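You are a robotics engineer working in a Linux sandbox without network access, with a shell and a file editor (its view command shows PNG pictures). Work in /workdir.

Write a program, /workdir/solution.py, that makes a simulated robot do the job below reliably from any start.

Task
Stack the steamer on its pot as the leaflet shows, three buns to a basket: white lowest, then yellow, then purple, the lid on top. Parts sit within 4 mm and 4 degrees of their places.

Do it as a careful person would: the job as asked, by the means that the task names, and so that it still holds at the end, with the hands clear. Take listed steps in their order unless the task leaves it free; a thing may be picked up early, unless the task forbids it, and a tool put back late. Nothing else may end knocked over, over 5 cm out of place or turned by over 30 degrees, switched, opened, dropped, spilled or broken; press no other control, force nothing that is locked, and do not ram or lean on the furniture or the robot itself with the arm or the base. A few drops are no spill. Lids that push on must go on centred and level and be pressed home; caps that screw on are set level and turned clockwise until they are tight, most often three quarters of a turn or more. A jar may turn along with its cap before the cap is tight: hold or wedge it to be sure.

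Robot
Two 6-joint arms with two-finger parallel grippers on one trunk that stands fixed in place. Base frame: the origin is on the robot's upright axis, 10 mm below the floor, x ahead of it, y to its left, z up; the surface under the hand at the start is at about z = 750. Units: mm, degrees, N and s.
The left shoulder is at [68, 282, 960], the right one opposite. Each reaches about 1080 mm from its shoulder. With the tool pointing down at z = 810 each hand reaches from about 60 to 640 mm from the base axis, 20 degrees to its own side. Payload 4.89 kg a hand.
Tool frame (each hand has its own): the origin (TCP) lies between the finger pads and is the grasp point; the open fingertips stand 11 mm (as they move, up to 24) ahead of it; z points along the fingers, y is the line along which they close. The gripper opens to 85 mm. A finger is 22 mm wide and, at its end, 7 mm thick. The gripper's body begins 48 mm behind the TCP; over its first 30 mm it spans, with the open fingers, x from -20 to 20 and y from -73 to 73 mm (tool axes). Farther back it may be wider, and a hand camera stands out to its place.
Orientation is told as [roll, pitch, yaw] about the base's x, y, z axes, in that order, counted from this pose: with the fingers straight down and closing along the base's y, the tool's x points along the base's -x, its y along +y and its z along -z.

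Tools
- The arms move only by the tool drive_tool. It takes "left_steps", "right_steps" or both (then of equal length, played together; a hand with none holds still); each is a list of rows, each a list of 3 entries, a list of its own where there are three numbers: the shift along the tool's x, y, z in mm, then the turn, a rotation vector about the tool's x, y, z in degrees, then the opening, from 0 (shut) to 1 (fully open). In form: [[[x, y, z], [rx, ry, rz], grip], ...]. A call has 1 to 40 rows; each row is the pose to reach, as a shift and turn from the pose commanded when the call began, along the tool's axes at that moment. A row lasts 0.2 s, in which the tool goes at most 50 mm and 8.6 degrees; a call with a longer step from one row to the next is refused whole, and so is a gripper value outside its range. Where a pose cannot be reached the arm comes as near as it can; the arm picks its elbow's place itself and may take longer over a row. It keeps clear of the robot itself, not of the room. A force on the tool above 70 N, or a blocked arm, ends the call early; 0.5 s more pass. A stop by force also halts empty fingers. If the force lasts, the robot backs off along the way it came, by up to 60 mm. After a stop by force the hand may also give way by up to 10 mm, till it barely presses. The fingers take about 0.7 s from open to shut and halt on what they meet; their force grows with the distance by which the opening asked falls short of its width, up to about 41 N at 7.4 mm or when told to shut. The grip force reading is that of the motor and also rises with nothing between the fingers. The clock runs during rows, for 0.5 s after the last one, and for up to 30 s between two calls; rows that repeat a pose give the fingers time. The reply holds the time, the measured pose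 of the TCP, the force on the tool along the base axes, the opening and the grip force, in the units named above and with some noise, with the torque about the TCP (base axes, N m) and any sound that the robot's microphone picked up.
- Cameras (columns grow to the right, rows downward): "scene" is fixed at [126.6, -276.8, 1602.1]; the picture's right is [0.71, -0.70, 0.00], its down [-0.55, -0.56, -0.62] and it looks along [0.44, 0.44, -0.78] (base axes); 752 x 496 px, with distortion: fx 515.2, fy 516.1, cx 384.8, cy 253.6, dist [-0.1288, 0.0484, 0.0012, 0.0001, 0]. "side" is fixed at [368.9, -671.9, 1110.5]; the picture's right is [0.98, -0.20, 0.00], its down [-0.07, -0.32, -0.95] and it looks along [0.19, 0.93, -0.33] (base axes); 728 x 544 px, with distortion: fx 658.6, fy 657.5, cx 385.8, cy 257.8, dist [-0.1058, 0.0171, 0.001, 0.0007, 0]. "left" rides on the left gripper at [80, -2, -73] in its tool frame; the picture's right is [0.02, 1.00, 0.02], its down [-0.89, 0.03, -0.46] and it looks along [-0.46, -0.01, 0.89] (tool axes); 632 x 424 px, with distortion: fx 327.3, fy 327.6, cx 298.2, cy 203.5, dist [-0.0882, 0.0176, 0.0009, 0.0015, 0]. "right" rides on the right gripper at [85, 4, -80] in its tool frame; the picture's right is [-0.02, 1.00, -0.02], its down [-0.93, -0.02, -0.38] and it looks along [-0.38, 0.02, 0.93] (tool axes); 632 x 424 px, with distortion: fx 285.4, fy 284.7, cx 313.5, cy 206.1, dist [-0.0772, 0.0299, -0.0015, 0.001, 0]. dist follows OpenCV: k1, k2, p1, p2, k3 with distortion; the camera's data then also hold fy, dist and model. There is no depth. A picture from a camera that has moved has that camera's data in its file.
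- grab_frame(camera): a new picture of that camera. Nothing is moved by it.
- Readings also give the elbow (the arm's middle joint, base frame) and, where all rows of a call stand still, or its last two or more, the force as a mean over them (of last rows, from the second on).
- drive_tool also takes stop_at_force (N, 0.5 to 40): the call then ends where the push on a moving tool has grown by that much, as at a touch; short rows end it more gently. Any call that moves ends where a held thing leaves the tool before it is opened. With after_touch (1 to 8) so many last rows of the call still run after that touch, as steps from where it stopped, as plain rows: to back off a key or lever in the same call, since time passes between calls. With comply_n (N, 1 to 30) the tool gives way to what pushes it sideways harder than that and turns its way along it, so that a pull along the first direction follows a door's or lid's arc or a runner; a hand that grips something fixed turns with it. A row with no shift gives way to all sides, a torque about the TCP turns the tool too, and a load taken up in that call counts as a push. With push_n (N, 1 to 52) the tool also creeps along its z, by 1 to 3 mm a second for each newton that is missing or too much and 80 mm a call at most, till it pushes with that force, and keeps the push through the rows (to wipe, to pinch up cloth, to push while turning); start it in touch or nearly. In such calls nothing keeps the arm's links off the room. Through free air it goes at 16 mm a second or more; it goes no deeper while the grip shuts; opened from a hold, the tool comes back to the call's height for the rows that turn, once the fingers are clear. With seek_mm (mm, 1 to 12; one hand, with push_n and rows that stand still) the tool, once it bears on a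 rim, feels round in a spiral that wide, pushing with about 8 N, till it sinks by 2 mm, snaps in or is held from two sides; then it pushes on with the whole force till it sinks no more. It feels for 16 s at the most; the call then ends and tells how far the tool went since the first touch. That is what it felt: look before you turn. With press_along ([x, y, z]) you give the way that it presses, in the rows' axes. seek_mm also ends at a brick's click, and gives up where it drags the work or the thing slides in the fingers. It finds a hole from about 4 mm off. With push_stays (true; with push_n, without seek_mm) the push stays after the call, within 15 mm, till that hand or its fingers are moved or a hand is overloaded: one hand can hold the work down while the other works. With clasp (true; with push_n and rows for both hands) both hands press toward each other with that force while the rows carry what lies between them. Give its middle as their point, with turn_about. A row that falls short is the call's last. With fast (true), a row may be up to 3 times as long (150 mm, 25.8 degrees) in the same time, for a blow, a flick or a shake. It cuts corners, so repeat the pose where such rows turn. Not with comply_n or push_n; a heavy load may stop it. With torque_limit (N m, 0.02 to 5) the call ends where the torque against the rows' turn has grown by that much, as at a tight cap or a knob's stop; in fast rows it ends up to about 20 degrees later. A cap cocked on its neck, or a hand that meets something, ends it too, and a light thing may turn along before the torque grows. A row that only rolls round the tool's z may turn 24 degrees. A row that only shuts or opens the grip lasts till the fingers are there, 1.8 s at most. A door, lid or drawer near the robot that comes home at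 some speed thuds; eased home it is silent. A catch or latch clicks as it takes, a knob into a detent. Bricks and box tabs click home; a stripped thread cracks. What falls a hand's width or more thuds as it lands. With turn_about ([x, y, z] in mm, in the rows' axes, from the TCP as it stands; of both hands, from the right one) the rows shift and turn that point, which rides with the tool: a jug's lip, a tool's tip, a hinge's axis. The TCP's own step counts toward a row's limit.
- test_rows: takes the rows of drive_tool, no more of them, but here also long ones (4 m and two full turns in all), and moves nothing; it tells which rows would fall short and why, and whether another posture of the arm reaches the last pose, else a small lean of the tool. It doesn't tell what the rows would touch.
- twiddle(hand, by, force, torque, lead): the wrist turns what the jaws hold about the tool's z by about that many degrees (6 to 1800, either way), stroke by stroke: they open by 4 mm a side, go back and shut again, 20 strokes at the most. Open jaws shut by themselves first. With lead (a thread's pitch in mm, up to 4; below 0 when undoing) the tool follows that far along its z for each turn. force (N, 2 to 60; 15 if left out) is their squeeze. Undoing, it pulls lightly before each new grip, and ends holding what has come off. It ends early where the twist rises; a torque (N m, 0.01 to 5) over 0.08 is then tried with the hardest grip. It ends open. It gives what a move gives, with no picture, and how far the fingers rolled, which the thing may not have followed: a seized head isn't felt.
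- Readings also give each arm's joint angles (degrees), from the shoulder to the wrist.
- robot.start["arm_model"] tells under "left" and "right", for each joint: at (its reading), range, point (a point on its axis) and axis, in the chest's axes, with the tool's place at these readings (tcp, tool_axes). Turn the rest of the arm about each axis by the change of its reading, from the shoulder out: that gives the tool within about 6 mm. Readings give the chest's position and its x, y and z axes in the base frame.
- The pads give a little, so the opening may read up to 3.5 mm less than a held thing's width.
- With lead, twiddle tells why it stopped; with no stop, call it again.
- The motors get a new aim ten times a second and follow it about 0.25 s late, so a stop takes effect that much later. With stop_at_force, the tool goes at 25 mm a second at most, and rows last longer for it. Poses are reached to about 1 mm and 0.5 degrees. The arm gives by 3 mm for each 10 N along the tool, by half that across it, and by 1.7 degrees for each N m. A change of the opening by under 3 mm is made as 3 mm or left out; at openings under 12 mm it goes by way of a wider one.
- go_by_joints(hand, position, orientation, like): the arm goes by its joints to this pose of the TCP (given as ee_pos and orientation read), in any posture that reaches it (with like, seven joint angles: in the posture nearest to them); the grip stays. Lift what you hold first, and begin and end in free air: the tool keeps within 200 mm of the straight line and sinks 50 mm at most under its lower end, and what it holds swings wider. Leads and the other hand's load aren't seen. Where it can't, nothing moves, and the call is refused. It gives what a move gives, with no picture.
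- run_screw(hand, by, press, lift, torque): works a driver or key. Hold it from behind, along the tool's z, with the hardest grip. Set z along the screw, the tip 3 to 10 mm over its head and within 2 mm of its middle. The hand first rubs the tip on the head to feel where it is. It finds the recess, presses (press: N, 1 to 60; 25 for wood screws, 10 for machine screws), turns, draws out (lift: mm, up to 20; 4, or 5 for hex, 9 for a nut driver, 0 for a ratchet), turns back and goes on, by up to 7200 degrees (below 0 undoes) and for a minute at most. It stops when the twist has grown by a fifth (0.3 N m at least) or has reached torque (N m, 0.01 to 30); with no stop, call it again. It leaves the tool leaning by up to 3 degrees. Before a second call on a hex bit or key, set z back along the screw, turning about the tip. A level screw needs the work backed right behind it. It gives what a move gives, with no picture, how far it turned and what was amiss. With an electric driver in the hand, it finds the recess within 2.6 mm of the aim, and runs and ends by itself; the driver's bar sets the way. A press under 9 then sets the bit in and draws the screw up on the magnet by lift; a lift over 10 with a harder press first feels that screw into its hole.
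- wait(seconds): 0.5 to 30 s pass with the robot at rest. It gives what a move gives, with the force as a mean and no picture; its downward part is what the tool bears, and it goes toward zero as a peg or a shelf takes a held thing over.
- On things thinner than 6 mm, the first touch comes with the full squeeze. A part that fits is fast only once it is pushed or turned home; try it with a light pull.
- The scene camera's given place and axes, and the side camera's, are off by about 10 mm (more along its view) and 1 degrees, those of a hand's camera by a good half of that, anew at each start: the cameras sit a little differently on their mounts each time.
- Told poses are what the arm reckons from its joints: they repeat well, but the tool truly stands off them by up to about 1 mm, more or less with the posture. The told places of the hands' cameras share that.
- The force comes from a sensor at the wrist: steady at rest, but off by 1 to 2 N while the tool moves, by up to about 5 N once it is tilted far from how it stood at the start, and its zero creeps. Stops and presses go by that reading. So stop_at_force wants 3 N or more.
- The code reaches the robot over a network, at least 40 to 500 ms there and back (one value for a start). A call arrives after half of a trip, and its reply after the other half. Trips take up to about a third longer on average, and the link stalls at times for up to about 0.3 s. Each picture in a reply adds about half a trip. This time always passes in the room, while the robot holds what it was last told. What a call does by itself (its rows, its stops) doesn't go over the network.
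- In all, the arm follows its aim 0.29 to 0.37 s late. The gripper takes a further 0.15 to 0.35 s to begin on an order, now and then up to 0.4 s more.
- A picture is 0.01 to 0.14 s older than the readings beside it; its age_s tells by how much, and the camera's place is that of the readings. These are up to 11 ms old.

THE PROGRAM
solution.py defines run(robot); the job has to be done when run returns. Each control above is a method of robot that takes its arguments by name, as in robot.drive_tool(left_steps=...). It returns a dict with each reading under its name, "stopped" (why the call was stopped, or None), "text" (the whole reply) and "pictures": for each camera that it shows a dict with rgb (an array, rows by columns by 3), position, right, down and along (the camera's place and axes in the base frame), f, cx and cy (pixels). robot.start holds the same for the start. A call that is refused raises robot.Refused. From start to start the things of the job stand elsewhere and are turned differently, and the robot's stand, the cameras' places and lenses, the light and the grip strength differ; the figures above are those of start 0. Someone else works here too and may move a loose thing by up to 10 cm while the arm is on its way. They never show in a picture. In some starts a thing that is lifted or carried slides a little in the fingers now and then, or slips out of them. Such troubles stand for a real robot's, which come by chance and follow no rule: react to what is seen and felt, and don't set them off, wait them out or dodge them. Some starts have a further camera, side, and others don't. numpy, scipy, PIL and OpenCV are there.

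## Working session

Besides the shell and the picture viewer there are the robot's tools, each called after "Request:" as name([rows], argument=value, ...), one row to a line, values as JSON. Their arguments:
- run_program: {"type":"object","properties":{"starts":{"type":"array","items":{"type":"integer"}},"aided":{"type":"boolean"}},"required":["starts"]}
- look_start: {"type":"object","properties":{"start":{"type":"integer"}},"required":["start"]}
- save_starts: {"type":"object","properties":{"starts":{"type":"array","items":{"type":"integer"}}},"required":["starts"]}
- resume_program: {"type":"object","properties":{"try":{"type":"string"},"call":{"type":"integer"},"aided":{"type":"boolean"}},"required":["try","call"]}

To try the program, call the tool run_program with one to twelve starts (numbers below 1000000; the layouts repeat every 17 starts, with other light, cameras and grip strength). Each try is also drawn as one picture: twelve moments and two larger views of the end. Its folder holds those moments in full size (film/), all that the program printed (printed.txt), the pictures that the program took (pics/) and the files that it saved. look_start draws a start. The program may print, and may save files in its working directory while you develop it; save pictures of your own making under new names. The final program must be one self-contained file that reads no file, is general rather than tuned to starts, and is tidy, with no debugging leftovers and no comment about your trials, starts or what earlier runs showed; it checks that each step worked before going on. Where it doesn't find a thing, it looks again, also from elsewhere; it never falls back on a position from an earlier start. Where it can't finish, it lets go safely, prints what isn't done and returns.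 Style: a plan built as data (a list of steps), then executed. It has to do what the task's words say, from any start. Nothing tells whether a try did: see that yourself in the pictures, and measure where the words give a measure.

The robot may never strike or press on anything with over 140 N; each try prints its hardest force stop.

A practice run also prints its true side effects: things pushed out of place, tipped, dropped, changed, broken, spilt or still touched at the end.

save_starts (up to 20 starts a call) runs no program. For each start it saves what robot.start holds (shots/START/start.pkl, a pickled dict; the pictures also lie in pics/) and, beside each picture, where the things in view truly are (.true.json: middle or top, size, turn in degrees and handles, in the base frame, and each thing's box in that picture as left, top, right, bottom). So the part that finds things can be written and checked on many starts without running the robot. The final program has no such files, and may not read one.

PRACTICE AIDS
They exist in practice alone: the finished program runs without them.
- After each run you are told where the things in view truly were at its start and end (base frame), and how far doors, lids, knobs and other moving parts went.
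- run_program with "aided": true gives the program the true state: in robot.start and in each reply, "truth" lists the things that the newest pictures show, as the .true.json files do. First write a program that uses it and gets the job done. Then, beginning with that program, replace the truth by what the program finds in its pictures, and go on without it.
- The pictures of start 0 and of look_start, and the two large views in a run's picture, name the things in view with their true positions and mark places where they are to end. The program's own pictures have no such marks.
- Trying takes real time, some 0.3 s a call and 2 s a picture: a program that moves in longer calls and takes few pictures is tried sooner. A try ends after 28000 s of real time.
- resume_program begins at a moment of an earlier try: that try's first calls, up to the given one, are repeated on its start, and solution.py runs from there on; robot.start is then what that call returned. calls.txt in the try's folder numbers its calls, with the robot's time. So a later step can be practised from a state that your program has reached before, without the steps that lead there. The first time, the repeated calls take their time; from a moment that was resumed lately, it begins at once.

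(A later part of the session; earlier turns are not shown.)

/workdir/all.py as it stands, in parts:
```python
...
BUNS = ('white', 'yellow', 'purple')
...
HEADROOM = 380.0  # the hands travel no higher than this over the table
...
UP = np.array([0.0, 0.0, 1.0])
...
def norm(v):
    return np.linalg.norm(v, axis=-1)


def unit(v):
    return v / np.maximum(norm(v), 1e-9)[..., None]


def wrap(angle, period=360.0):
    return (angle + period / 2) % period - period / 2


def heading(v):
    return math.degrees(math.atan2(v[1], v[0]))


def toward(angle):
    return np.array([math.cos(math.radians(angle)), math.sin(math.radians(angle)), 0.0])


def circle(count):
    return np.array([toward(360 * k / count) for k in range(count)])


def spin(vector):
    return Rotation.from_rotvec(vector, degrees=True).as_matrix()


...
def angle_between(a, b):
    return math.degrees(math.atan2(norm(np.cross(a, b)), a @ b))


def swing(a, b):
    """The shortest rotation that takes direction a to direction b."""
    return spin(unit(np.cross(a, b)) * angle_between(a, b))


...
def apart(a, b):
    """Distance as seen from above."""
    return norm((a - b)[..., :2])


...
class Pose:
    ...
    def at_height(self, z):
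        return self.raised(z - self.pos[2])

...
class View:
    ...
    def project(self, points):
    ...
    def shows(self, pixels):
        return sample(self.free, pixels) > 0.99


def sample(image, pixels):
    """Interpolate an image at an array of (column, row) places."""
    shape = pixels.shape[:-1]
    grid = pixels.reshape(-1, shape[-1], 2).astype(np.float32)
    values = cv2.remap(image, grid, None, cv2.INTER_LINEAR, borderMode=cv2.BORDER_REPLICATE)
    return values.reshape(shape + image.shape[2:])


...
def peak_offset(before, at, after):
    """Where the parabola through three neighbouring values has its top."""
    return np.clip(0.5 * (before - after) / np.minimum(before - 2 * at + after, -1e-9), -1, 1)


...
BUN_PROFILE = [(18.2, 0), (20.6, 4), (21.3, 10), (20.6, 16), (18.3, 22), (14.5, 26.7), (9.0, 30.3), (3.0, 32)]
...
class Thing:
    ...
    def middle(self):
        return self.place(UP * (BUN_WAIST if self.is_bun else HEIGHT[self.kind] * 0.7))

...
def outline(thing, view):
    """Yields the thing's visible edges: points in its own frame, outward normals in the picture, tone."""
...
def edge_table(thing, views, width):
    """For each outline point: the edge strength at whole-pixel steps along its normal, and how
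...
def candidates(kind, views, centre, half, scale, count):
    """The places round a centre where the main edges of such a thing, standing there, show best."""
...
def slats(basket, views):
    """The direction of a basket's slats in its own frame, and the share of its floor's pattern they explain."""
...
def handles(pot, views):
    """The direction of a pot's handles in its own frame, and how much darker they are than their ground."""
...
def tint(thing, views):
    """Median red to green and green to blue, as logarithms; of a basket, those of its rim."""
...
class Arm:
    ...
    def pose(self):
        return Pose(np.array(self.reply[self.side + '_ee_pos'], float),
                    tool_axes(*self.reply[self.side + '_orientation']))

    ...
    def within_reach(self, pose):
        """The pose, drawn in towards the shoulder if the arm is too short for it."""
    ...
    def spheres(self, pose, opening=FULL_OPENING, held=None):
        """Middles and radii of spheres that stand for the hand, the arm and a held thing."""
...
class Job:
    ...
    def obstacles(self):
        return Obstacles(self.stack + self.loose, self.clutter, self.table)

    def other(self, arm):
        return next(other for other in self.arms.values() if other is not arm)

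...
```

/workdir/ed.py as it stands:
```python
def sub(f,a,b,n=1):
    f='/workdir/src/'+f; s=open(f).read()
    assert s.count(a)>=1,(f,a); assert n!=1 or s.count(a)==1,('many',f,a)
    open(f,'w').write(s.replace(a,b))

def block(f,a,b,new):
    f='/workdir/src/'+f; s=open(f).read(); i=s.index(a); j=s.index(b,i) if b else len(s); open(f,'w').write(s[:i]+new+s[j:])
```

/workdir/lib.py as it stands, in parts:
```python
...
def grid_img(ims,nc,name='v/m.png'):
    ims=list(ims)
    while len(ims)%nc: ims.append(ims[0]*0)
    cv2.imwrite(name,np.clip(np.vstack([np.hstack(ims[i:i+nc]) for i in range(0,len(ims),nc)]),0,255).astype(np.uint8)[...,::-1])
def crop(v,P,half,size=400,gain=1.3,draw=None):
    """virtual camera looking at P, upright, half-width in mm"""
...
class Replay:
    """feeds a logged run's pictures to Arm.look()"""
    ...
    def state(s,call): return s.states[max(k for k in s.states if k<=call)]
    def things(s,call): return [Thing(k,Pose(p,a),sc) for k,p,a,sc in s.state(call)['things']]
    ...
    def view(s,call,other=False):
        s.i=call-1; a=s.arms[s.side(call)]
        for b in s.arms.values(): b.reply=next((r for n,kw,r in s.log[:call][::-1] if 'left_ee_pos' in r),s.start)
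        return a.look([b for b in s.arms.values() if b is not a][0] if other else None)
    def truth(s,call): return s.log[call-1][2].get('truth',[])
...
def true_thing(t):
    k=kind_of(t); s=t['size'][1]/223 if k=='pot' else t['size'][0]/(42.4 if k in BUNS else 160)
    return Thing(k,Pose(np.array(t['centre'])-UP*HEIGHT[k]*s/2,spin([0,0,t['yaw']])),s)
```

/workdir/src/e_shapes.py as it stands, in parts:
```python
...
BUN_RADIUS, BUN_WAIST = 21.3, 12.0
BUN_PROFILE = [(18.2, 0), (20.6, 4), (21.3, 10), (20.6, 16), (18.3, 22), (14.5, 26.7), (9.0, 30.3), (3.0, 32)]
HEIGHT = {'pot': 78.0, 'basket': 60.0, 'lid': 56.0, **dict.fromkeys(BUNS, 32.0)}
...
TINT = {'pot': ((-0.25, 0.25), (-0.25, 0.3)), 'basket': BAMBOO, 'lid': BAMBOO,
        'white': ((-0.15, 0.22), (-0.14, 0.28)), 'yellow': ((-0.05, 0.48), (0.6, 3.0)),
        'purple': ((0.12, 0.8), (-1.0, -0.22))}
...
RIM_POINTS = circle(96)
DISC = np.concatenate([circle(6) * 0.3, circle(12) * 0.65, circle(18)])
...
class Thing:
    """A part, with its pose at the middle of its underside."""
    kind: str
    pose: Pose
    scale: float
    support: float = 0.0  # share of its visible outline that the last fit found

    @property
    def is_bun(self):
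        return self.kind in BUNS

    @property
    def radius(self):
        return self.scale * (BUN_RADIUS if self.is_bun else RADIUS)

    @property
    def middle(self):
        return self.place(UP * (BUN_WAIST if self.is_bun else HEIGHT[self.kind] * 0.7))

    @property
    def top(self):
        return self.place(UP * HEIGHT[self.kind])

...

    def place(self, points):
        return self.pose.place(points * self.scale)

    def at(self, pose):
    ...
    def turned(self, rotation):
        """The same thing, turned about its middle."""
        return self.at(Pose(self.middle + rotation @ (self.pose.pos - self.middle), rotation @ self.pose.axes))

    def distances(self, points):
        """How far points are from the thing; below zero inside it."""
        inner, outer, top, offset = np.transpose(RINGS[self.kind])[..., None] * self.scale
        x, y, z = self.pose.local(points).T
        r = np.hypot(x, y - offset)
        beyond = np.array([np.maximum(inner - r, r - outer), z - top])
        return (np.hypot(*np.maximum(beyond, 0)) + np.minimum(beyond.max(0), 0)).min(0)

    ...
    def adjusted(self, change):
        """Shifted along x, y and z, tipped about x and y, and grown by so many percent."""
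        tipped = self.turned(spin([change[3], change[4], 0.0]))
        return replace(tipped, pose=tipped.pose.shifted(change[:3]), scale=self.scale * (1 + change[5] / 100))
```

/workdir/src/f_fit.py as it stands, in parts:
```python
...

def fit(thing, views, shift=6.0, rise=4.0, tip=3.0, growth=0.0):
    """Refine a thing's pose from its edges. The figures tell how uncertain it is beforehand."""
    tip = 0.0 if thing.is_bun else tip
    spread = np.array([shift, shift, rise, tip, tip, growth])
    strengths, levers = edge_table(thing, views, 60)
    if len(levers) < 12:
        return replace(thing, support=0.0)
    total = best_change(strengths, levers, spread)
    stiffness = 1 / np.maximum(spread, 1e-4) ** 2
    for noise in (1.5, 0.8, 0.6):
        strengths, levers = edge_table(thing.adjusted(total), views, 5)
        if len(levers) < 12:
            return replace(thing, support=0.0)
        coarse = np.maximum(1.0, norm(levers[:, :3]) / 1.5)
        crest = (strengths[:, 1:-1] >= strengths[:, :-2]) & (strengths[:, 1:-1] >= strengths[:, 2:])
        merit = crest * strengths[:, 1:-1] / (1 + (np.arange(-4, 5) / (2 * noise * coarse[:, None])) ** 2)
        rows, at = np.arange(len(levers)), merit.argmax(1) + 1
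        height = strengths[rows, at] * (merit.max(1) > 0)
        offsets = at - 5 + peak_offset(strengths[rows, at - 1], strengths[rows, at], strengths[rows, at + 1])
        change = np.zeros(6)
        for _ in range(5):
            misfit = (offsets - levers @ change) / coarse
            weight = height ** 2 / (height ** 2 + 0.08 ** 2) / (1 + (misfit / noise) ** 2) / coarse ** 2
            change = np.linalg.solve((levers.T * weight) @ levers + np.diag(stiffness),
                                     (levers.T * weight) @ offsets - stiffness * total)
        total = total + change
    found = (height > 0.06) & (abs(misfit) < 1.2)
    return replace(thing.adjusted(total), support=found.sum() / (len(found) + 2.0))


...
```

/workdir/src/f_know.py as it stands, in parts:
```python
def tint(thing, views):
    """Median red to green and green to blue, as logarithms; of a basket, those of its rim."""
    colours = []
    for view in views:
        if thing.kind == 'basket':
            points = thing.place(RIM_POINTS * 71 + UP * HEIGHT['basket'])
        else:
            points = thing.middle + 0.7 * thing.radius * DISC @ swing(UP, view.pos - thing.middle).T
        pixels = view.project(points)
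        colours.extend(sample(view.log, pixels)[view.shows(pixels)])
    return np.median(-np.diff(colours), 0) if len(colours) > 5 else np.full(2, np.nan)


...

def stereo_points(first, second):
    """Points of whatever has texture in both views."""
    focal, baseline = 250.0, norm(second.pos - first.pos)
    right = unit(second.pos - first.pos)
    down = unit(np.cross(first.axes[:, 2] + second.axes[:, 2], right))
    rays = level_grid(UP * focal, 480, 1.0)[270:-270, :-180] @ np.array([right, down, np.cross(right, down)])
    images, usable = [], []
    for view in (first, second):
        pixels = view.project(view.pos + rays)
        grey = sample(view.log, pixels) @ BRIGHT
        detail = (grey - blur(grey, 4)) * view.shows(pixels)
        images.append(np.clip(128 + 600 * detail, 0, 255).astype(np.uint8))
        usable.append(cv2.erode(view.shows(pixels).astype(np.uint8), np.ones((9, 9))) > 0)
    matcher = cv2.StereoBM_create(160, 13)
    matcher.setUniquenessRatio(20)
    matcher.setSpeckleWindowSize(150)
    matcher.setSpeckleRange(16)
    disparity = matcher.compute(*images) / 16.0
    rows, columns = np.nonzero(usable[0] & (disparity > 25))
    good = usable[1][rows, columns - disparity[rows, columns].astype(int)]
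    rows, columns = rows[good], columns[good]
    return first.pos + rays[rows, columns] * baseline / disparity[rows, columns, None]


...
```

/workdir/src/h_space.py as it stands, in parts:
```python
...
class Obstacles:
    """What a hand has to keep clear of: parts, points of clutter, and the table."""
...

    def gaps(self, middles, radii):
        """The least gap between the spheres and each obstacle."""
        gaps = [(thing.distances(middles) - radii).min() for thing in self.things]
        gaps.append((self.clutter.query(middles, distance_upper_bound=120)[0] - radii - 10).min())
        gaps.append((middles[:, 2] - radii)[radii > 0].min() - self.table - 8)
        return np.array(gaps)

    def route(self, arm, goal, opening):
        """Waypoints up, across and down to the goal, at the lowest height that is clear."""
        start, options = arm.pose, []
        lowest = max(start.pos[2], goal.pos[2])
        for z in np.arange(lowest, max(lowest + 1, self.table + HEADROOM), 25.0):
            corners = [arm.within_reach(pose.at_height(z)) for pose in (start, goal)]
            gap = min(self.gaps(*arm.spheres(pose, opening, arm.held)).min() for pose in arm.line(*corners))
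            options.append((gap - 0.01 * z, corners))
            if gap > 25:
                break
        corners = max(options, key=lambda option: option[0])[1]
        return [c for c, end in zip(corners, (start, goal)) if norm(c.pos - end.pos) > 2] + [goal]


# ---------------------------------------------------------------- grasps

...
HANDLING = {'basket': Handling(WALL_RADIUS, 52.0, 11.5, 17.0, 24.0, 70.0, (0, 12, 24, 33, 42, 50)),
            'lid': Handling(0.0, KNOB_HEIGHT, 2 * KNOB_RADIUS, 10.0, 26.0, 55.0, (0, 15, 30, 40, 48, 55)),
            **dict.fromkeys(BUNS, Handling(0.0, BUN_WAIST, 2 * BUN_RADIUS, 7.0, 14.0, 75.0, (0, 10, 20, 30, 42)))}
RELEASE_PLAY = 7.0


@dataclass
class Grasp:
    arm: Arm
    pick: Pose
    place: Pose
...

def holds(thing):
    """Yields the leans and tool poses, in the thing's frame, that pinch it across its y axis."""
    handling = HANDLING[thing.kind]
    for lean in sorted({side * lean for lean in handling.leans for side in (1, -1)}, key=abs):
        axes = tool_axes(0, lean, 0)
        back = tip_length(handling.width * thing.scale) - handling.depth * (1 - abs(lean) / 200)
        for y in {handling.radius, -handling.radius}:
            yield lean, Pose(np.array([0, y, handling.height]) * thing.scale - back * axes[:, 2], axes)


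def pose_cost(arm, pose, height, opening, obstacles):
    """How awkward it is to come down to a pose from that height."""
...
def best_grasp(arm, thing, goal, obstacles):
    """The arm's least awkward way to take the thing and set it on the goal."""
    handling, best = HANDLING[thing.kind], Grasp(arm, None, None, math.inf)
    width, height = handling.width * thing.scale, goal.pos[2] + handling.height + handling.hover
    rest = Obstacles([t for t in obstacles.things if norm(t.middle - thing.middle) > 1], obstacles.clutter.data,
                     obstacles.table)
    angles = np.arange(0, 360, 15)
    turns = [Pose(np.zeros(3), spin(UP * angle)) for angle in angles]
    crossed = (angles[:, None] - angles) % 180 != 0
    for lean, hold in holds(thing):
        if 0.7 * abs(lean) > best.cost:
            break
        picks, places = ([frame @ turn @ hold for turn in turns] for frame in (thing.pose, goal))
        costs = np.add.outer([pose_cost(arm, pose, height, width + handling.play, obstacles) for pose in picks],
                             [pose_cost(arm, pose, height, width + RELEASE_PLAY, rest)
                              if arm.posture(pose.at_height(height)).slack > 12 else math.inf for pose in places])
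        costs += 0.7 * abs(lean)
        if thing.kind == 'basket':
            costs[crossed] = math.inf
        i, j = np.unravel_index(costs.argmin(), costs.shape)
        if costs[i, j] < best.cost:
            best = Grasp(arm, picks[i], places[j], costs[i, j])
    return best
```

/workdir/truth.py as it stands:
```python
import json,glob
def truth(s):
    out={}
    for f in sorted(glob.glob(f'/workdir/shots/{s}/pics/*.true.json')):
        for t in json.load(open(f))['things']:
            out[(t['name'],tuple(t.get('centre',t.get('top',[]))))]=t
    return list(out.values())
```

View /workdir/start0/pics/000_scene.png

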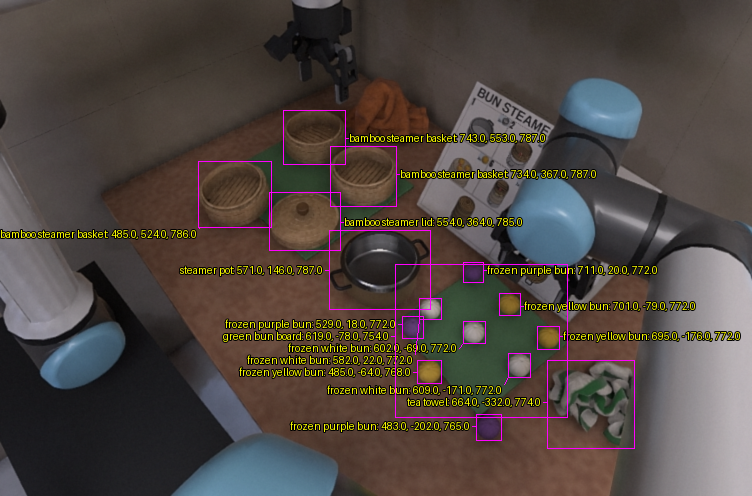

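```bash
cd /workdir && grep -v aside runs/013_start11/trace.txt | grep -E 'tilt|\[\(' | cut -c1-420 | tail -2; cat > t16.py <<'E'
from lib import *
ims=[]
for d in('013_start11','013_start14'):
    R=Replay(d); K=R.calls[-30:]; B=sorted([t for t in R.truth(R.calls[-31]) if 'frozen' in t['name']],key=lambda t:-t['tilt'])[:6]
    for i in (0,3,5):
        t=B[i]; print(t['name'],t['centre'],t['tilt'],t['yaw'])
        for c in K[5*i:5*i+5]: ims.append(crop(R.view(c),np.array(t['centre']),36,150))
grid_img(ims,5)
E
python3 t16.py
```

```text
127 299s tilt 97 [([480.0, -182.0, 749.0], 103)]
129 303s [('whi', [473.0, 209.0, 746.0], 0), ('whi', [480.0, -182.0, 749.0], 103), ('whi', [790.0, 44.0, 755.0], 0), ('yel', [496.0, -16.0, 746.0], 151), ('yel', [489.0, -66.0, 748.0], 115), ('yel', [507.0, 35.0, 745.0], 160), ('pur', [518.0, 104.0, 745.0], 160), ('pur', [480.0, -123.0, 749.0], 97), ('pur', [761.0, 106.0, 755.0], 0)]
frozen yellow bun [507.0, 35.0, 745.0] 160 87.0
frozen yellow bun [489.0, -66.0, 748.0] 115 31.0
frozen purple bun [480.0, -123.0, 749.0] 97 19.0
frozen white bun [516.0, 142.0, 752.0] 160 -73.0
frozen yellow bun [530.0, -90.0, 753.0] 151 157.0
frozen white bun [501.0, -219.0, 755.0] 115 33.0
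```

View /workdir/v/m.png

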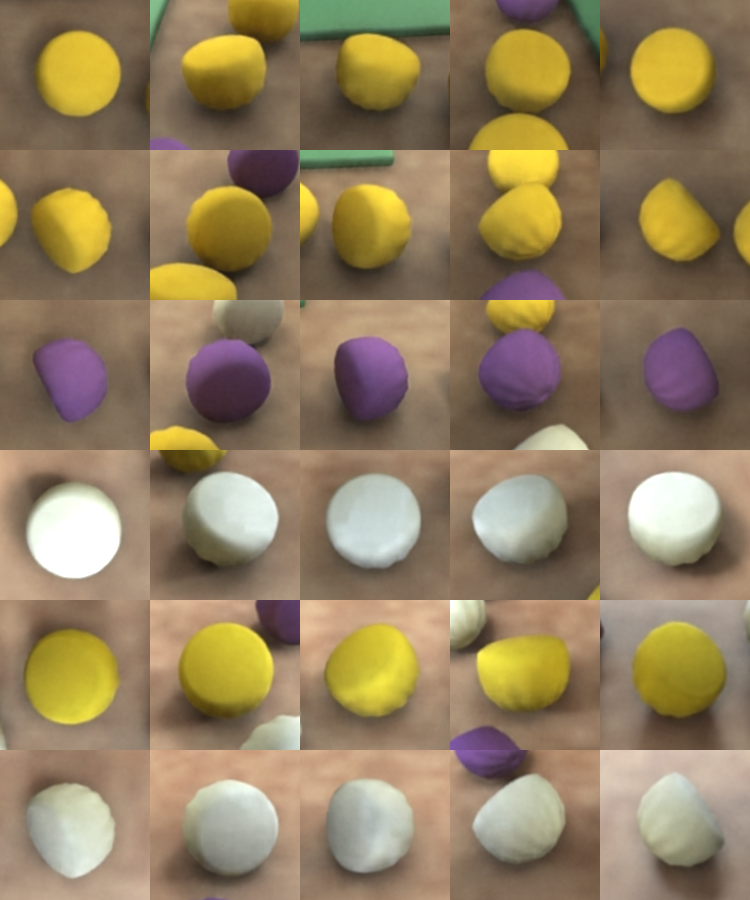

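```bash
cd /workdir && cp -r src src_bak1 && python3 - <<'E'
from ed import *
sub('e_shapes.py','''        """Shifted along x, y and z, tipped about x and y, and grown by so many percent."""
        tipped = self.turned(spin([change[3], change[4], 0.0]))''','''        """Shifted along x, y and z, tipped about its own x and y, and grown by so many percent."""
        tipped = self.turned(spin(self.pose.axes[:, :2] @ change[3:5]))''')
sub('f_fit.py','''def fit(thing, views, shift=6.0, rise=4.0, tip=3.0, growth=0.0):
    """Refine a thing's pose from its edges. The figures tell how uncertain it is beforehand."""
    tip = 0.0 if thing.is_bun else tip
''','''def fit(thing, views, shift=6.0, rise=4.0, tip=None, growth=0.0):
    """Refine a thing's pose from its edges. The figures tell how uncertain it is beforehand."""
    if tip is None:
        tip = 3.0 * (thing.kind in ('basket', 'lid'))
''')
E
cat > t17.py <<'E'
from lib import *
def dirs(n): 
    z=1-2*(np.arange(n)+.0)/(n-1); return np.array([toward(137.5*k)*math.sqrt(max(1-z[k]**2,1e-6))+UP*z[k] for k in range(n)])
def lie(b,V,n=24):
    F=[fit(b.turned(swing(b.pose.axis,d)),V,3,3,15) for d in dirs(n)]
    F.sort(key=lambda t:-t.support); F=[fit(f,V,1.5,1.5,6) for f in F[:6]]+F[6:]; F.sort(key=lambda t:-t.support)
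    alt=next(f for f in F if angle_between(f.pose.axis,F[0].pose.axis)>35)
    return F[0],alt
for d in('013_start11','013_start14'):
    R=Replay(d); K=R.calls[-30:]; B=sorted([t for t in R.truth(R.calls[-31]) if 'frozen' in t['name']],key=lambda t:-t['tilt'])[:6]
    sc=R.things(100)[0].scale
    for i,t in enumerate(B):
        V=[R.view(c) for c in K[5*i:5*i+5]]; b=replace(true_thing(t),scale=sc); out=[]; t0=time.time()
        for S in ([1,2,3],[0,1,3],[0,2],[1,3]):
            f,a=lie(b,[V[k] for k in S]); out.append(f'{f.tilt:.0f}/{heading(f.pose.axis):.0f} {f.support:.2f} alt {a.tilt:.0f} {a.support:.2f}')
        print(t['name'][7:10],t['tilt'],'|'.join(out),(f.place(UP*16)-t['centre']).round(1),'up',[round(fit(b,[v]).support,2) for v in V[:3]],round(time.time()-t0))
E
python3 t17.py 2>&1 | sed 's/np.float64//g'
```

```text
yel 160 158/122 0.89 alt 115 0.78|158/113 0.89 alt 31 0.83|160/129 0.98 alt 45 0.84|124/99 0.87 alt 11 0.76 [-0.   3.1  1.4] up [(0.95), (0.64), (0.64)] 1
pur 160 159/-167 0.95 alt 114 0.77|160/-163 0.96 alt 27 0.81|159/-168 0.98 alt 32 0.83|160/-164 0.94 alt 109 0.83 [-0.  -0.6 -0.4] up [(0.95), (0.64), (0.57)] 1
yel 151 146/84 0.86 alt 13 0.74|159/93 0.86 alt 47 0.85|147/91 0.98 alt 103 0.91|141/89 0.84 alt 168 0.76 [-0.4  1.2  0.3] up [(0.95), (0.67), (0.67)] 1
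yel 115 117/-58 0.89 alt 75 0.82|115/-56 0.92 alt 16 0.77|112/-59 0.98 alt 73 0.83|139/-36 0.90 alt 166 0.80 [ 0.3  1.2 -2. ] up [(0.67), (0.88), (0.67)] 1
whi 103 106/-58 0.84 alt 145 0.79|105/-59 0.92 alt 146 0.82|100/-62 0.83 alt 45 0.66|107/-59 0.90 alt 146 0.87 [ 0.1 -0.5 -0.5] up [(0.69), (0.76), (0.52)] 1
pur 97 96/-66 0.98 alt 13 0.81|97/-63 0.98 alt 15 0.84|95/-64 0.96 alt 44 0.71|97/-60 0.98 alt 149 0.93 [ 0.3 -0.1 -0. ] up [(0.67), (0.9), (0.64)] 1
whi 160 159/-36 0.87 alt 114 0.79|159/-36 0.85 alt 34 0.76|49/-119 0.96 alt 160 0.95|114/-78 0.80 alt 159 0.80 [-1.1 -3.9  3.5] up [(0.88), (0.67), (0.95)] 1
yel 160 156/155 0.98 alt 117 0.76|157/155 0.98 alt 118 0.80|156/150 0.98 alt 145 0.83|156/154 0.95 alt 117 0.82 [-0.6 -0.7  0.5] up [(0.95), (0.52), (0.57)] 1
pur 160 157/96 0.96 alt 110 0.75|155/94 0.93 alt 18 0.83|157/99 0.98 alt 109 0.88|126/95 0.94 alt 15 0.72 [-1.3  2.6  2.7] up [(0.95), (0.5), (0.67)] 1
yel 151 148/-95 0.97 alt 109 0.80|148/-92 0.96 alt 13 0.87|148/-97 0.98 alt 107 0.89|148/-92 0.95 alt 104 0.80 [-0.7 -0.9  0.3] up [(0.95), (0.9), (0.69)] 1
whi 115 116/-62 0.90 alt 63 0.75|115/-61 0.88 alt 25 0.73|114/-61 0.98 alt 71 0.83|117/-61 0.87 alt 161 0.76 [-0.3 -0.6  0.2] up [(0.6), (0.88), (0.64)] 1
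whi 115 116/-60 0.86 alt 85 0.80|115/-60 0.90 alt 171 0.76|114/-61 0.94 alt 75 0.79|140/-37 0.88 alt 145 0.84 [ 0.2  1.7 -1.3] up [(0.6), (0.88), (0.62)] 1
```

```bash
cd /workdir && cat > t18.py <<'E'
from lib import *
exec(open('t17.py').read().split("for d in('013")[0].split('\n',1)[1])
rows=[]
for d in('013_start11','013_start14'):
    R=Replay(d); K=R.calls[-30:]; B=sorted([t for t in R.truth(R.calls[-31]) if 'frozen' in t['name']],key=lambda t:-t['tilt'])[:6]
    sc=R.things(100)[0].scale
    for i,t in enumerate(B):
        V=[R.view(c) for c in K[5*i:5*i+5]]; b=replace(true_thing(t),scale=sc); f,a=lie(b,V); print(t['tilt'],f'{f.tilt:.0f} {f.support:.2f} {a.support:.2f}',end='; ')
        for v in V:
            (P,N,tone),=outline(f,v); S,L=edge_table(f,[v],4)
            if len(S)<40: continue
            at=S[:,1:-1].argmax(1)+1; r=np.arange(40); off=(at-4+peak_offset(S[r,at-1],S[r,at],S[r,at+1]))/norm(L[:,:3])
            off=off-N@np.linalg.lstsq(N,off,rcond=None)[0]*.7
            el=np.degrees(np.arcsin(unit(L[:,:3])@f.pose.axis)); rows+=list(zip(el,off/sc,[BUNS.index(f.kind)]*40))
A=np.array(rows); print()
for e in range(-90,90,12):
    m=(A[:,0]>=e)&(A[:,0]<e+12); h=max(r*math.cos(math.radians(e+6))+z*math.sin(math.radians(e+6)) for r,z in BUN_PROFILE)
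    print(e+6,m.sum(),round(h,1),[round(float(np.median(A[m&(A[:,2]==k),1])),2) for k in range(3)],round(A[m,1].std(),2))
E
python3 t18.py 2>&1 | grep -v -i warn
```

```text
160 159 0.92 0.80; 160 159 0.98 0.82; 151 149 0.91 0.80; 115 114 0.94 0.77; 103 104 0.86 0.74; 97 96 0.98 0.74; 160 160 0.86 0.84; 160 156 0.98 0.81; 160 157 0.96 0.82; 151 147 0.97 0.81; 115 115 0.85 0.65; 115 115 0.83 0.71; 
-84 16 1.9 [0.17, 0.03, 0.0] 0.63
-72 75 5.6 [-0.23, -0.03, -0.18] 0.73
-60 122 9.1 [-0.38, -0.38, -0.27] 0.56
-48 153 12.2 [-0.27, -0.23, -0.2] 0.4
-36 228 14.7 [0.0, 0.19, 0.1] 0.54
-24 276 17.2 [0.08, 0.09, 0.11] 0.45
-12 285 19.3 [-0.03, -0.07, 0.02] 0.45
0 293 21.3 [-0.09, -0.07, -0.06] 0.4
12 283 23.5 [-0.0, -0.03, 0.07] 0.4
24 226 25.7 [0.05, 0.06, -0.03] 0.53
36 161 27.7 [0.01, -0.12, -0.06] 0.51
48 131 29.5 [-0.26, -0.02, -0.0] 0.49
60 93 30.7 [-0.57, -0.29, -0.41] 0.56
72 43 31.6 [-0.75, -0.42, -0.67] 0.82
84 15 32.1 [-0.29, -0.64, -0.47] 0.25
```

```bash
cd /workdir && grep -E 'PRINT|STOP|TEXT|survey' runs/009_start4/trace.txt | cut -c1-150; cat > t19.py <<'E'
from lib import *
R=Replay('009_start4'); K=[c for c in R.calls if c>=298]; print(K); ims=[]
for S in (K[:12],K[-12:]):
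    V=[R.view(c,True) for c in S]; st=R.state(S[-1]); sc=R.things(S[-1])[0].scale; c=np.array([750,150,st['table']+6])
    T={(t['name'],tuple(t['centre'])):t for k in S for t in R.truth(k)}; print([(n[7:11],p,t['tilt']) for (n,p),t in T.items() if 'purple' in n or 'lid' in n or 'towel' in n])
    for kind in ('purple','lid'):
        for g in candidates(kind,V,c,700,sc,6):
            f=fit(g,V); print(kind,f.middle.round(),round(f.support,2),tint(f,V),end=' | ')
        print()
    P=np.array([641,-254,767.])
    ims+=[crop(v,P,90,200) for v in V[:6] if v.shows(v.project(P[None]))[0]][:4]
    P=np.array([1124,387,780.])
    ims+=[crop(v,P,130,200) for v in V[::-1] if v.shows(v.project(P[None]))[0]][:4]
grid_img(ims,4)
E
python3 t19.py
```

```text
53 87s survey 748.66 1007 [817.7 145.9 749.7] bbblpppwwwyyy 368
293 592s STOP stopped in row 7 (left hand): the held thing left the tool; the commanded pose is now the measured one
293 592s TEXT heard: thud
293 592s PRINT purple bun in basket 3: the left hand was stopped: stopped in row 7 (left hand): the held thing left the tool; the commanded pose is no
323 635s survey 748.66 1007 [819.1 146.  748.5] l 274
327 643s PRINT purple bun in basket 3: the part was not seen
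357 681s survey 748.66 1007 [819.3 145.7 748.5]  384
361 690s PRINT purple bun in basket 3: the part was not seen
365 696s PRINT Not done: purple bun in basket 3, lid on tier 4
[300, 302, 304, 306, 308, 310, 312, 314, 317, 319, 321, 323, 325, 327, 334, 336, 338, 340, 342, 344, 346, 348, 351, 353, 355, 357, 359, 361]Traceback (most recent call last):
  File "/workdir/t19.py", line 5, in <module>
    T={(t['name'],tuple(t['centre'])):t for k in S for t in R.truth(k)}; print([(n[7:11],p,t['tilt']) for (n,p),t in T.items() if 'purple' in n or 'lid' in n or 'towel' in n])
                                                                                           ~^^^^^^^^
KeyError: 'tilt'
```

View /workdir/v/m.png

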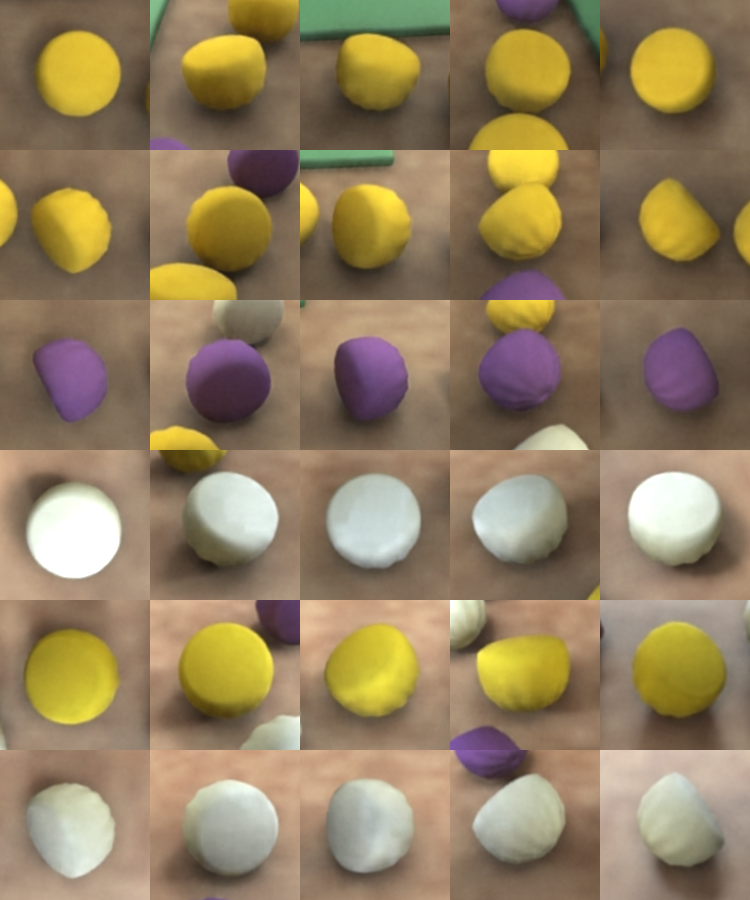

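```bash
cd /workdir && sed -i "s/t\['tilt'\]/t.get('tilt')/; s/K\[-12:\]/K[14:26]/" t19.py && python3 t19.py
```

```text
[300, 302, 304, 306, 308, 310, 312, 314, 317, 319, 321, 323, 325, 327, 334, 336, 338, 340, 342, 344, 346, 348, 351, 353, 355, 357, 359, 361]
[('purp', (641.0, -254.0, 767.0), 115), ('purp', (856.0, 149.0, 954.0), 0), ('purp', (798.0, 174.0, 954.0), 0), ('stea', (1124.0, 387.0, 786.0), 0), ('el', (589.0, -310.0, 772.0), None)]
purple [ 644. -257.  771.] 0.44 [ 0.41 -0.29] | purple [ 797. -228.  762.] 0.27 [0.11 0.05] | purple [ 245. -205.  766.] 0.33 [ 0.11 -0.03] | purple [ 872. -122.  767.] 0.16 [0.12 0.06] | purple [ 546. -325.  773.] 0.27 [0.1  0.12] | purple [ 829. -182.  766.] 0.25 [0.11 0.05] | 
lid [1122.  388.  797.] 0.71 [0.3  0.37] | lid [ 558. -382.  786.] 0.28 [0.12 0.16] | lid [ 573. -329.  791.] 0.29 [0.07 0.2 ] | lid [ 548. -312.  788.] 0.27 [0.08 0.23] | lid [ 595. -311.  789.] 0.34 [0.1  0.18] | lid [ 622. -293.  792.] 0.22 [0.12 0.18] | 
[('purp', (641.0, -254.0, 767.0), 115), ('purp', (856.0, 149.0, 954.0), 0), ('purp', (798.0, 174.0, 954.0), 0), ('stea', (1124.0, 387.0, 786.0), 0), ('el', (589.0, -310.0, 772.0), None)]
purple [ 643. -256.  770.] 0.48 [ 0.42 -0.29] | purple [ 798. -228.  763.] 0.29 [0.12 0.06] | purple [ 873. -123.  767.] 0.18 [0.13 0.07] | purple [ 537. -325.  772.] 0.16 [0.09 0.13] | purple [ 826. -183.  768.] 0.22 [0.12 0.07] | purple [540. 459. 766.] 0.16 [ 0.12 -0.04] | 
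lid [1123.  388.  797.] 0.65 [0.29 0.37] | lid [ 558. -382.  787.] 0.26 [0.1  0.15] | lid [1208.  252.  794.] 0.39 [0.53 0.56] | lid [483. 473. 797.] 0.15 [ 0.13 -0.01] | lid [ 574. -329.  789.] 0.28 [0.08 0.2 ] | lid [ 652. -271.  786.] 0.23 [0.16 0.26] | 
```

View /workdir/v/m.png

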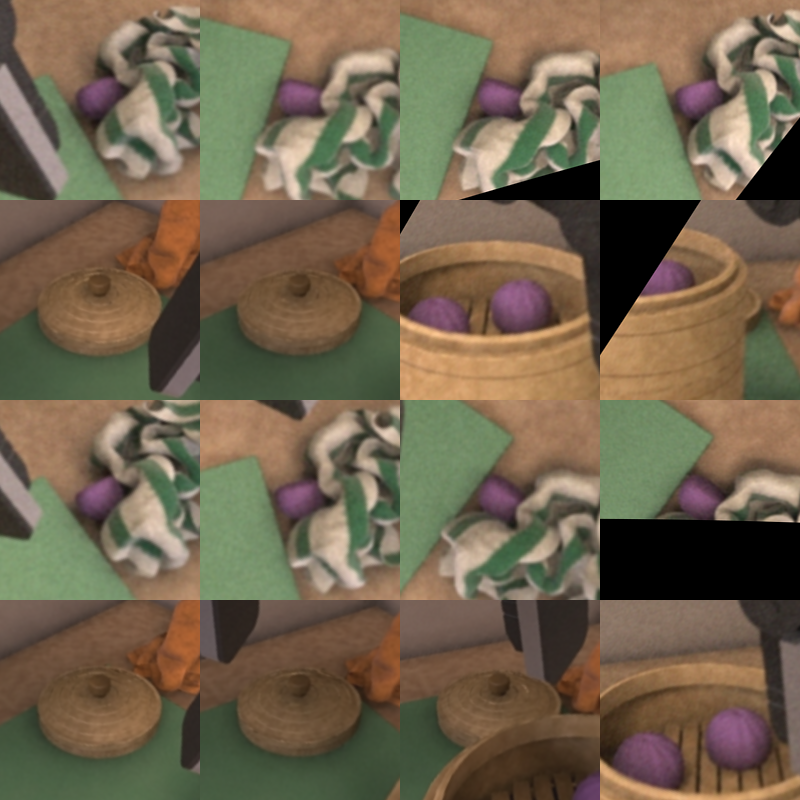

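```bash
cd /workdir && grep -h ' hold ' runs/009_*/trace.txt | sed 's/.*\] \(0\.[0-9]*\) .*/\1/' | sort | head -12 | tr '\n' ' '; echo; grep -h -A1 ' hold ' runs/009_*/trace.txt | grep feel | sed 's/.*feel //; s/\[ */[/' | awk '{print $1,$4}' | tr -d ']' | sort | uniq -c | sort -k3 -n | awk '{printf "%s%s ",substr($2,1,1),$3}' ; python3 - <<'E'
from ed import *
# ---- shapes
sub('e_shapes.py',"BUN_PROFILE = [(18.2, 0), (20.6, 4), (21.3, 10), (20.6, 16), (18.3, 22), (14.5, 26.7), (9.0, 30.3), (3.0, 32)]",
"BUN_PROFILE = [(17.6, 0), (20.6, 4), (21.3, 10), (20.6, 16), (18.3, 22), (14.5, 26.6), (9.0, 29.8), (3.0, 31.5)]")
sub('e_shapes.py',"""    support: float = 0.0  # share of its visible outline that the last fit found
""","""    support: float = 0.0    # share of its visible outline that the last fit found
    doubtful: bool = False  # it may lie on another face, or be something else
""")
sub('e_shapes.py',"""    def place(self, points):
        return self.pose.place(points * self.scale)
""","""    @property
    def is_upset(self):
        return self.is_bun and self.tilt > 35

    def place(self, points):
        return self.pose.place(points * self.scale)
""")
sub('e_shapes.py',"np.maximum(inner - r, r - outer), z - top])","np.maximum(inner - r, r - outer), np.maximum(-z, z - top)])")
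# ---- knowing
block('f_know.py','def tint(','def stereo_points','''def has_tint(thing, views):
    """Whether a thing has the colour of its kind; of a basket, the rim counts."""
    colours = []
    for view in views:
        if thing.kind == 'basket':
            points = thing.place(RIM_POINTS * 71 + UP * HEIGHT['basket'])
        else:
            points = thing.middle + 0.7 * thing.radius * DISC @ swing(UP, view.pos - thing.middle).T
        pixels = view.project(points)
        colours.extend(sample(view.log, pixels)[view.shows(pixels)])
    if len(colours) <= 5:
        return False
    return all(low < ratio < high for ratio, (low, high) in zip(np.median(-np.diff(colours), 0), TINT[thing.kind]))


def confirmed(thing, views, expected=False):
    """A fitted thing, if it has the outline, colour and marks of its kind; else None.

    A thing that was expected there needs no marks. Where they show, a basket's x axis is laid
    along its slats, and a pot's y axis through its handles.
    """
    if thing.support < (0.45 if expected and thing.is_bun else 0.66) or not has_tint(thing, views):
        return None
    if thing.is_bun:
        return thing
    angle, strength = handles(thing, views) if thing.kind == 'pot' else slats(thing, views)
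    if strength < 0.22:
        return thing if expected or thing.kind == 'lid' else None
    if thing.kind == 'lid':
        return None
    return thing.turned(spin(wrap(angle - 90 * (thing.kind == 'pot'), 180) * thing.pose.axis))


def distinct(things):
    """Of things that claim the same room, the one that fits best."""
    kept = []
    for thing in sorted(things, key=lambda t: (t.doubtful, -t.support)):
        if all(thing.is_bun != other.is_bun or norm(thing.middle - other.middle) > 30 for other in kept):
            kept.append(thing)
    return kept


def recognise(kind, views, centre, half, scale, growth=0.0, lenient=False):
    """The things of a kind that stand about as high as the centre, within a square round it.

    If lenient, what only resembles such a thing is included as doubtful.
    """
    found = []
    for guess in candidates(kind, views, centre, half, scale, 3 if kind in ('pot', 'lid') else 8):
        thing = fit(guess, views, growth=growth)
        sure = confirmed(thing, views)
        if sure:
            found.append(sure)
        elif lenient and thing.support > 0.3 and any(has_tint(thing, [view]) for view in views):
            found.append(replace(thing, doubtful=True))
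    return distinct(found)


def fit_any_way_up(thing, views):
    """Fit a thing that may have fallen: a bun on any face, another part leaning on something."""
    if thing.is_bun:
        shift, tilts = 3.0, {0: 1, 25: 4, 65: 6, 105: 10, 155: 6}
    else:
        shift, tilts = 12.0, {0: 1, 18: 6, 36: 10}
    fits = [fit(thing.turned(spin(tilt * axis) @ swing(thing.pose.axis, UP)), views, shift, shift, 12)
            for tilt, count in tilts.items() for axis in circle(count)]
    fits = [fit(rough, views, shift / 2, shift / 2, 5) for rough in sorted(fits, key=lambda t: t.support)[-6:]]
    return max(fits, key=lambda t: t.support + 0.03 * (t.tilt < 30) - 0.03 * (40 < t.tilt < 85))


''')
# ---- routes and grasps
block('h_space.py','    def route(','# ---------------------------------------------------------------- grasps','''    def clear_height(self, arm, pose):
        """The lowest height, from the pose's own up, at which the arm and its load have room."""
        options = []
        for z in np.arange(pose.pos[2], max(pose.pos[2] + 1, self.table + HEADROOM), 25.0):
            gap = self.gaps(*arm.spheres(arm.within_reach(pose.at_height(z)), held=arm.held)).min()
            options.append((gap - 0.01 * z, z))
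            if gap > 25:
                break
        return max(options)[1]

    def route(self, arm, goal):
        """Waypoints to the goal, over whatever lies between. A load is carried no higher than need be."""
        ends = [arm.pose.pos[2], goal.pos[2]]
        start, end = (pose.at_height(min(ends) if arm.held else max(ends)) for pose in (arm.pose, goal))
        line = [start] + arm.line(start, end)[:-1] + [end]
        heights = np.array([self.clear_height(arm, pose) for pose in line])
        heights[[0, -1]] = np.maximum(heights[[0, -1]], ends)
        heights = maximum_filter(heights, 3)
        heights = np.minimum(np.maximum.accumulate(heights), np.maximum.accumulate(heights[::-1])[::-1])
        bends = abs(np.r_[heights[0] - ends[0], np.diff(heights, 2), heights[-1] - ends[1]]) > 1
        return [arm.within_reach(line[k].at_height(heights[k])) for k in np.flatnonzero(bends)] + [goal]


''')
sub('h_space.py','''RELEASE_PLAY = 7.0
''','''RELEASE_PLAY = 7.0
ANGLES = np.arange(0, 360, 15)
TURNS = [Pose(np.zeros(3), spin(UP * angle)) for angle in ANGLES]

# Cost of letting a bun go at a tilt: it falls upright, stays on its side, or rolls onto its top.
TILT_COST = {0: 0, 35: 15, 48: 70, 56: 350, 88: 350, 98: 130, 112: 130, 124: 350}
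''')
sub('h_space.py','''def holds(thing):
    """Yields the leans and tool poses, in the thing's frame, that pinch it across its y axis."""
    handling = HANDLING[thing.kind]
    for lean in sorted({side * lean for lean in handling.leans for side in (1, -1)}, key=abs):''','''def holds(thing, leans):
    """Yields the leans and tool poses, in the thing's frame, that pinch it across its y axis."""
    handling = HANDLING[thing.kind]
    for lean in sorted({side * lean for lean in leans for side in (1, -1)}, key=abs):''')
sub('h_space.py','''    def gaps(self, middles, radii):''','''    def without(self, thing):
        return Obstacles([t for t in self.things if norm(t.middle - thing.middle) > 1], self.clutter.data, self.table)

    def gaps(self, middles, radii):''')
block('h_space.py','    rest = Obstacles([t for t in obstacles.things','        costs = np.add.outer','''    rest, crossed = obstacles.without(thing), (ANGLES[:, None] - ANGLES) % 180 != 0
    for lean, hold in holds(thing, handling.leans):
        if 0.7 * abs(lean) > best.cost:
            break
        picks, places = ([frame @ turn @ hold for turn in TURNS] for frame in (thing.pose, goal))
''')
open('src/h_space.py','a').write('''

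def righting_grasp(arm, bun, spots, obstacles):
    """The arm's best way to take an upset bun and lay it on one of the spots, turned towards upright."""
    handling, rest = HANDLING[bun.kind], obstacles.without(bun)
    opening, picks, places = handling.width * bun.scale + handling.play, [], []

    def rated(foot, hold, among):
        poses = [Pose(foot) @ turn @ hold for turn in TURNS]
        return [(pose_cost(arm, pose, pose.pos[2] + handling.hover, opening, among), pose) for pose in poses]

    free = [spot for spot in spots if rest.gaps(spot[None] + 30 * UP, np.ones(1))[:-1].min() > 35]
    free.sort(key=lambda spot: apart(spot, np.median(spots, 0)))
    for lean, hold in holds(bun, (0, 15, 30, 45, 60)):
        picks += [(cost + 0.3 * abs(lean), pose)
                  for cost, pose in rated(bun.middle - UP * (BUN_WAIST + 2), hold, obstacles)]
        places += sorted(((cost + 0.3 * abs(lean) + 20 * rank, pose) for rank, spot in enumerate(free[:3])
                          for cost, pose in rated(spot + 6 * UP, hold, rest)), key=lambda option: option[0])[:1]
    best = Grasp(arm, None, None, math.inf)
    for (taking, pick), (laying, place) in itertools.product(picks, places):
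        axis = bun.pose.axis @ pick.axes
        tilt = angle_between(place.axes @ axis, UP)
        slant = np.interp(abs(axis[1]), [0, 0.3, 0.7, 1], [0, 30, 250, 60])
        cost = taking + laying + slant + np.interp(tilt, list(TILT_COST), list(TILT_COST.values()))
        if cost < best.cost:
            best = Grasp(arm, pick, place, cost)
    return best
''')
E
```

```text
0.61 0.63 0.64 0.66 0.66 0.71 0.71 0.72 0.75 0.76 0.77 0.77 
T0.8 T1.4 T2.3 F2.4 F2.6 T2.6 T2.7 T2.8 T2.9 T3.1 T3.2 T3.3 T3.4 T3.5 T3.6 T3.7 T3.8 T4.2 T4.3 T4.5 T4.6 T4.7 T4.9 T5.1 T5.3 T7.8 T9.1 
```

```bash
cd /workdir && wc -l src/*.py && grep -n -E 'def (righting_grasp|clear_height|route|without|fit_any_way_up|has_tint|is_upset)|doubtful' src/*.py; cmp src/k_job.py src_bak1/k_job.py && echo k_job unchanged; grep -h -B2 -A6 -E 'feel (False|True) \[[^]]* (2\.4|2\.6|7\.8|9\.1)\]' runs/009_*/trace.txt | grep -v -E 'aside|again|choose|==' | cut -c1-130 | head -50
```

```text
   21 src/a_head.py
   38 src/b_const.py
  118 src/c_geom.py
  133 src/d_view.py
  122 src/e_shapes.py
  171 src/f_fit.py
  104 src/f_know.py
  172 src/g_arm.py
  154 src/h_space.py
  373 src/k_job.py
 1406 total
src/e_shapes.py:67:    doubtful: bool = False  # it may lie on another face, or be something else
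src/e_shapes.py:90:    def is_upset(self):
src/f_know.py:1:def has_tint(thing, views):
src/f_know.py:37:    for thing in sorted(things, key=lambda t: (t.doubtful, -t.support)):
src/f_know.py:46:    If lenient, what only resembles such a thing is included as doubtful.
src/f_know.py:55:            found.append(replace(thing, doubtful=True))
src/f_know.py:59:def fit_any_way_up(thing, views):
src/h_space.py:19:    def without(self, thing):
src/h_space.py:29:    def clear_height(self, arm, pose):
src/h_space.py:39:    def route(self, arm, goal):
src/h_space.py:130:def righting_grasp(arm, bun, spots, obstacles):
k_job unchanged
233 411s feel False [-0.4  0.1 -0.1] [-0.4 -0.5 -0.2]
234 411s hold [-1.   0.6  0.2] [-0. -0. -0.] 0.93 | err [ 0.3  0.3 -0.5] tilt 0.4/0
236 415s feel True [ 0.4 -0.1  2.6] [-0.2  0.   0.7]
237 417s grip 47.50 47.90 0.10 [ 0.1  0.1 -0.4]
242 425s sits basket [-0.2 -0.4  0.2] 0.84 1.56 | err [-1.2 -0.3  0.4] tilt 0.5/0 yaw 0.3
242 425s sits yellow [ 0.5  0.8 -0.1] 0.96  | err [-0.3  0.3  0.3] tilt 0.0/0
242 425s sits yellow [ 0.1  0.5 -2.4] 0.90  | err [-0.4  0.9 -2. ] tilt 0.0/0
--
264 542s feel False [ 0.2 -0.  -0.3] [0.2 0.4 0.2]
265 542s hold [-0.2  0.4 -0.4] [-0.  0.  0.] 0.83 | err [ 0.3 -0.3  0. ] tilt 0.4/0
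267 546s feel False [0.  0.2 2.4] [-0.1 -0.2  3.2]
268 548s grip 51.50 52.00 0.00 [ 0.4 -0.1 -3.2]
274 558s sits basket [-0.8 -0.2 -0.1] 0.87 0.01 | err [ 0.  -0.6  0.8] tilt 0.0/0 yaw 0.6
274 558s sits purple [-0.2 -0.4 -0.3] 0.98  | err [-0.5 -1.   0.5] tilt 0.0/0
--
344 711s feel False [-0.   0.4 -0.1] [-0.1  0.1 -0.4]
345 711s hold [ 0.1 -0.3 -0.1] [-0.  0.  0.] 0.93 | err [ 0.6  0.2 -0.2] tilt 0.7/0
347 716s feel False [-0.2  0.5  2.6] [0.2 0.4 3.5]
348 718s grip 51.20 52.00 0.00 [-0.2 -0.8 -3.1]
354 728s sits basket [-0.5 -0.7 -0.2] 0.90 0.03 | err [ 0.3 -0.9  0.6] tilt 0.1/0 yaw 0.7
354 728s sits purple [-0.3  0.6 -0.3] 0.98  | err [-0.3 -1.3  0.3] tilt 0.0/0
354 728s sits purple [-0.4  0.5  0.1] 0.93  | err [-0.  -1.1  0.7] tilt 0.0/0
--
130 254s feel False [-0.2 -0.4 -0.2] [-0.4 -0.1  0.3]
131 254s hold [ 3.1 -0.4 -6.2] [-0.  0. -0.] 0.80 | err [-1.7 -1.   0.8] tilt 0.3/18
133 258s feel True [-0.2  0.2  9.1] [-0.2  0.3  1.5]
134 260s grip 50.80 51.70 0.20 [-0.2 -0.7 -0.6]
139 268s sits basket [-0.1 -0.4  0.1] 0.92 0.96 | err [ 0.4 -0.1 -0.8] tilt 0.3/0 yaw 0.4
139 268s sits white [-1.1 -0.1  0.1] 0.98  | err [ 0.3 -0.7 -0.7] tilt 0.0/0
139 268s sits white [ 0.2 -0.3  0.5] 0.98  | err [-0.4  0.2 -0.3] tilt 0.0/0
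139 268s sits white [-0.9 -0.   0.7] 0.95  | err [ 0.4 -0.1 -0.1] tilt 0.0/0
--
172 341s feel False [-0.7 -0.5 -0. ] [1.3 0.2 0.2]
173 341s hold [-0.3 -0.4  0.1] [-0. -0. -0.] 0.83 | err [-0.9  0.9  2.2] tilt 0.3/4
175 345s feel True [0.5 0.6 7.8] [-0.5  0.9  0. ]
176 347s grip 48.80 48.80 0.00 [ 0.3 -0.5 -0.4]
182 359s sits basket [ 1.2 -0.6  0.6] 0.83 1.36 | err [ 0.1 -0.1 -0.9] tilt 0.2/0 yaw -0.2
182 359s sits yellow [ 1.2  1.6 -1.7] 0.88  | err [ 1.4  1.  -2.6] tilt 0.0/0
```

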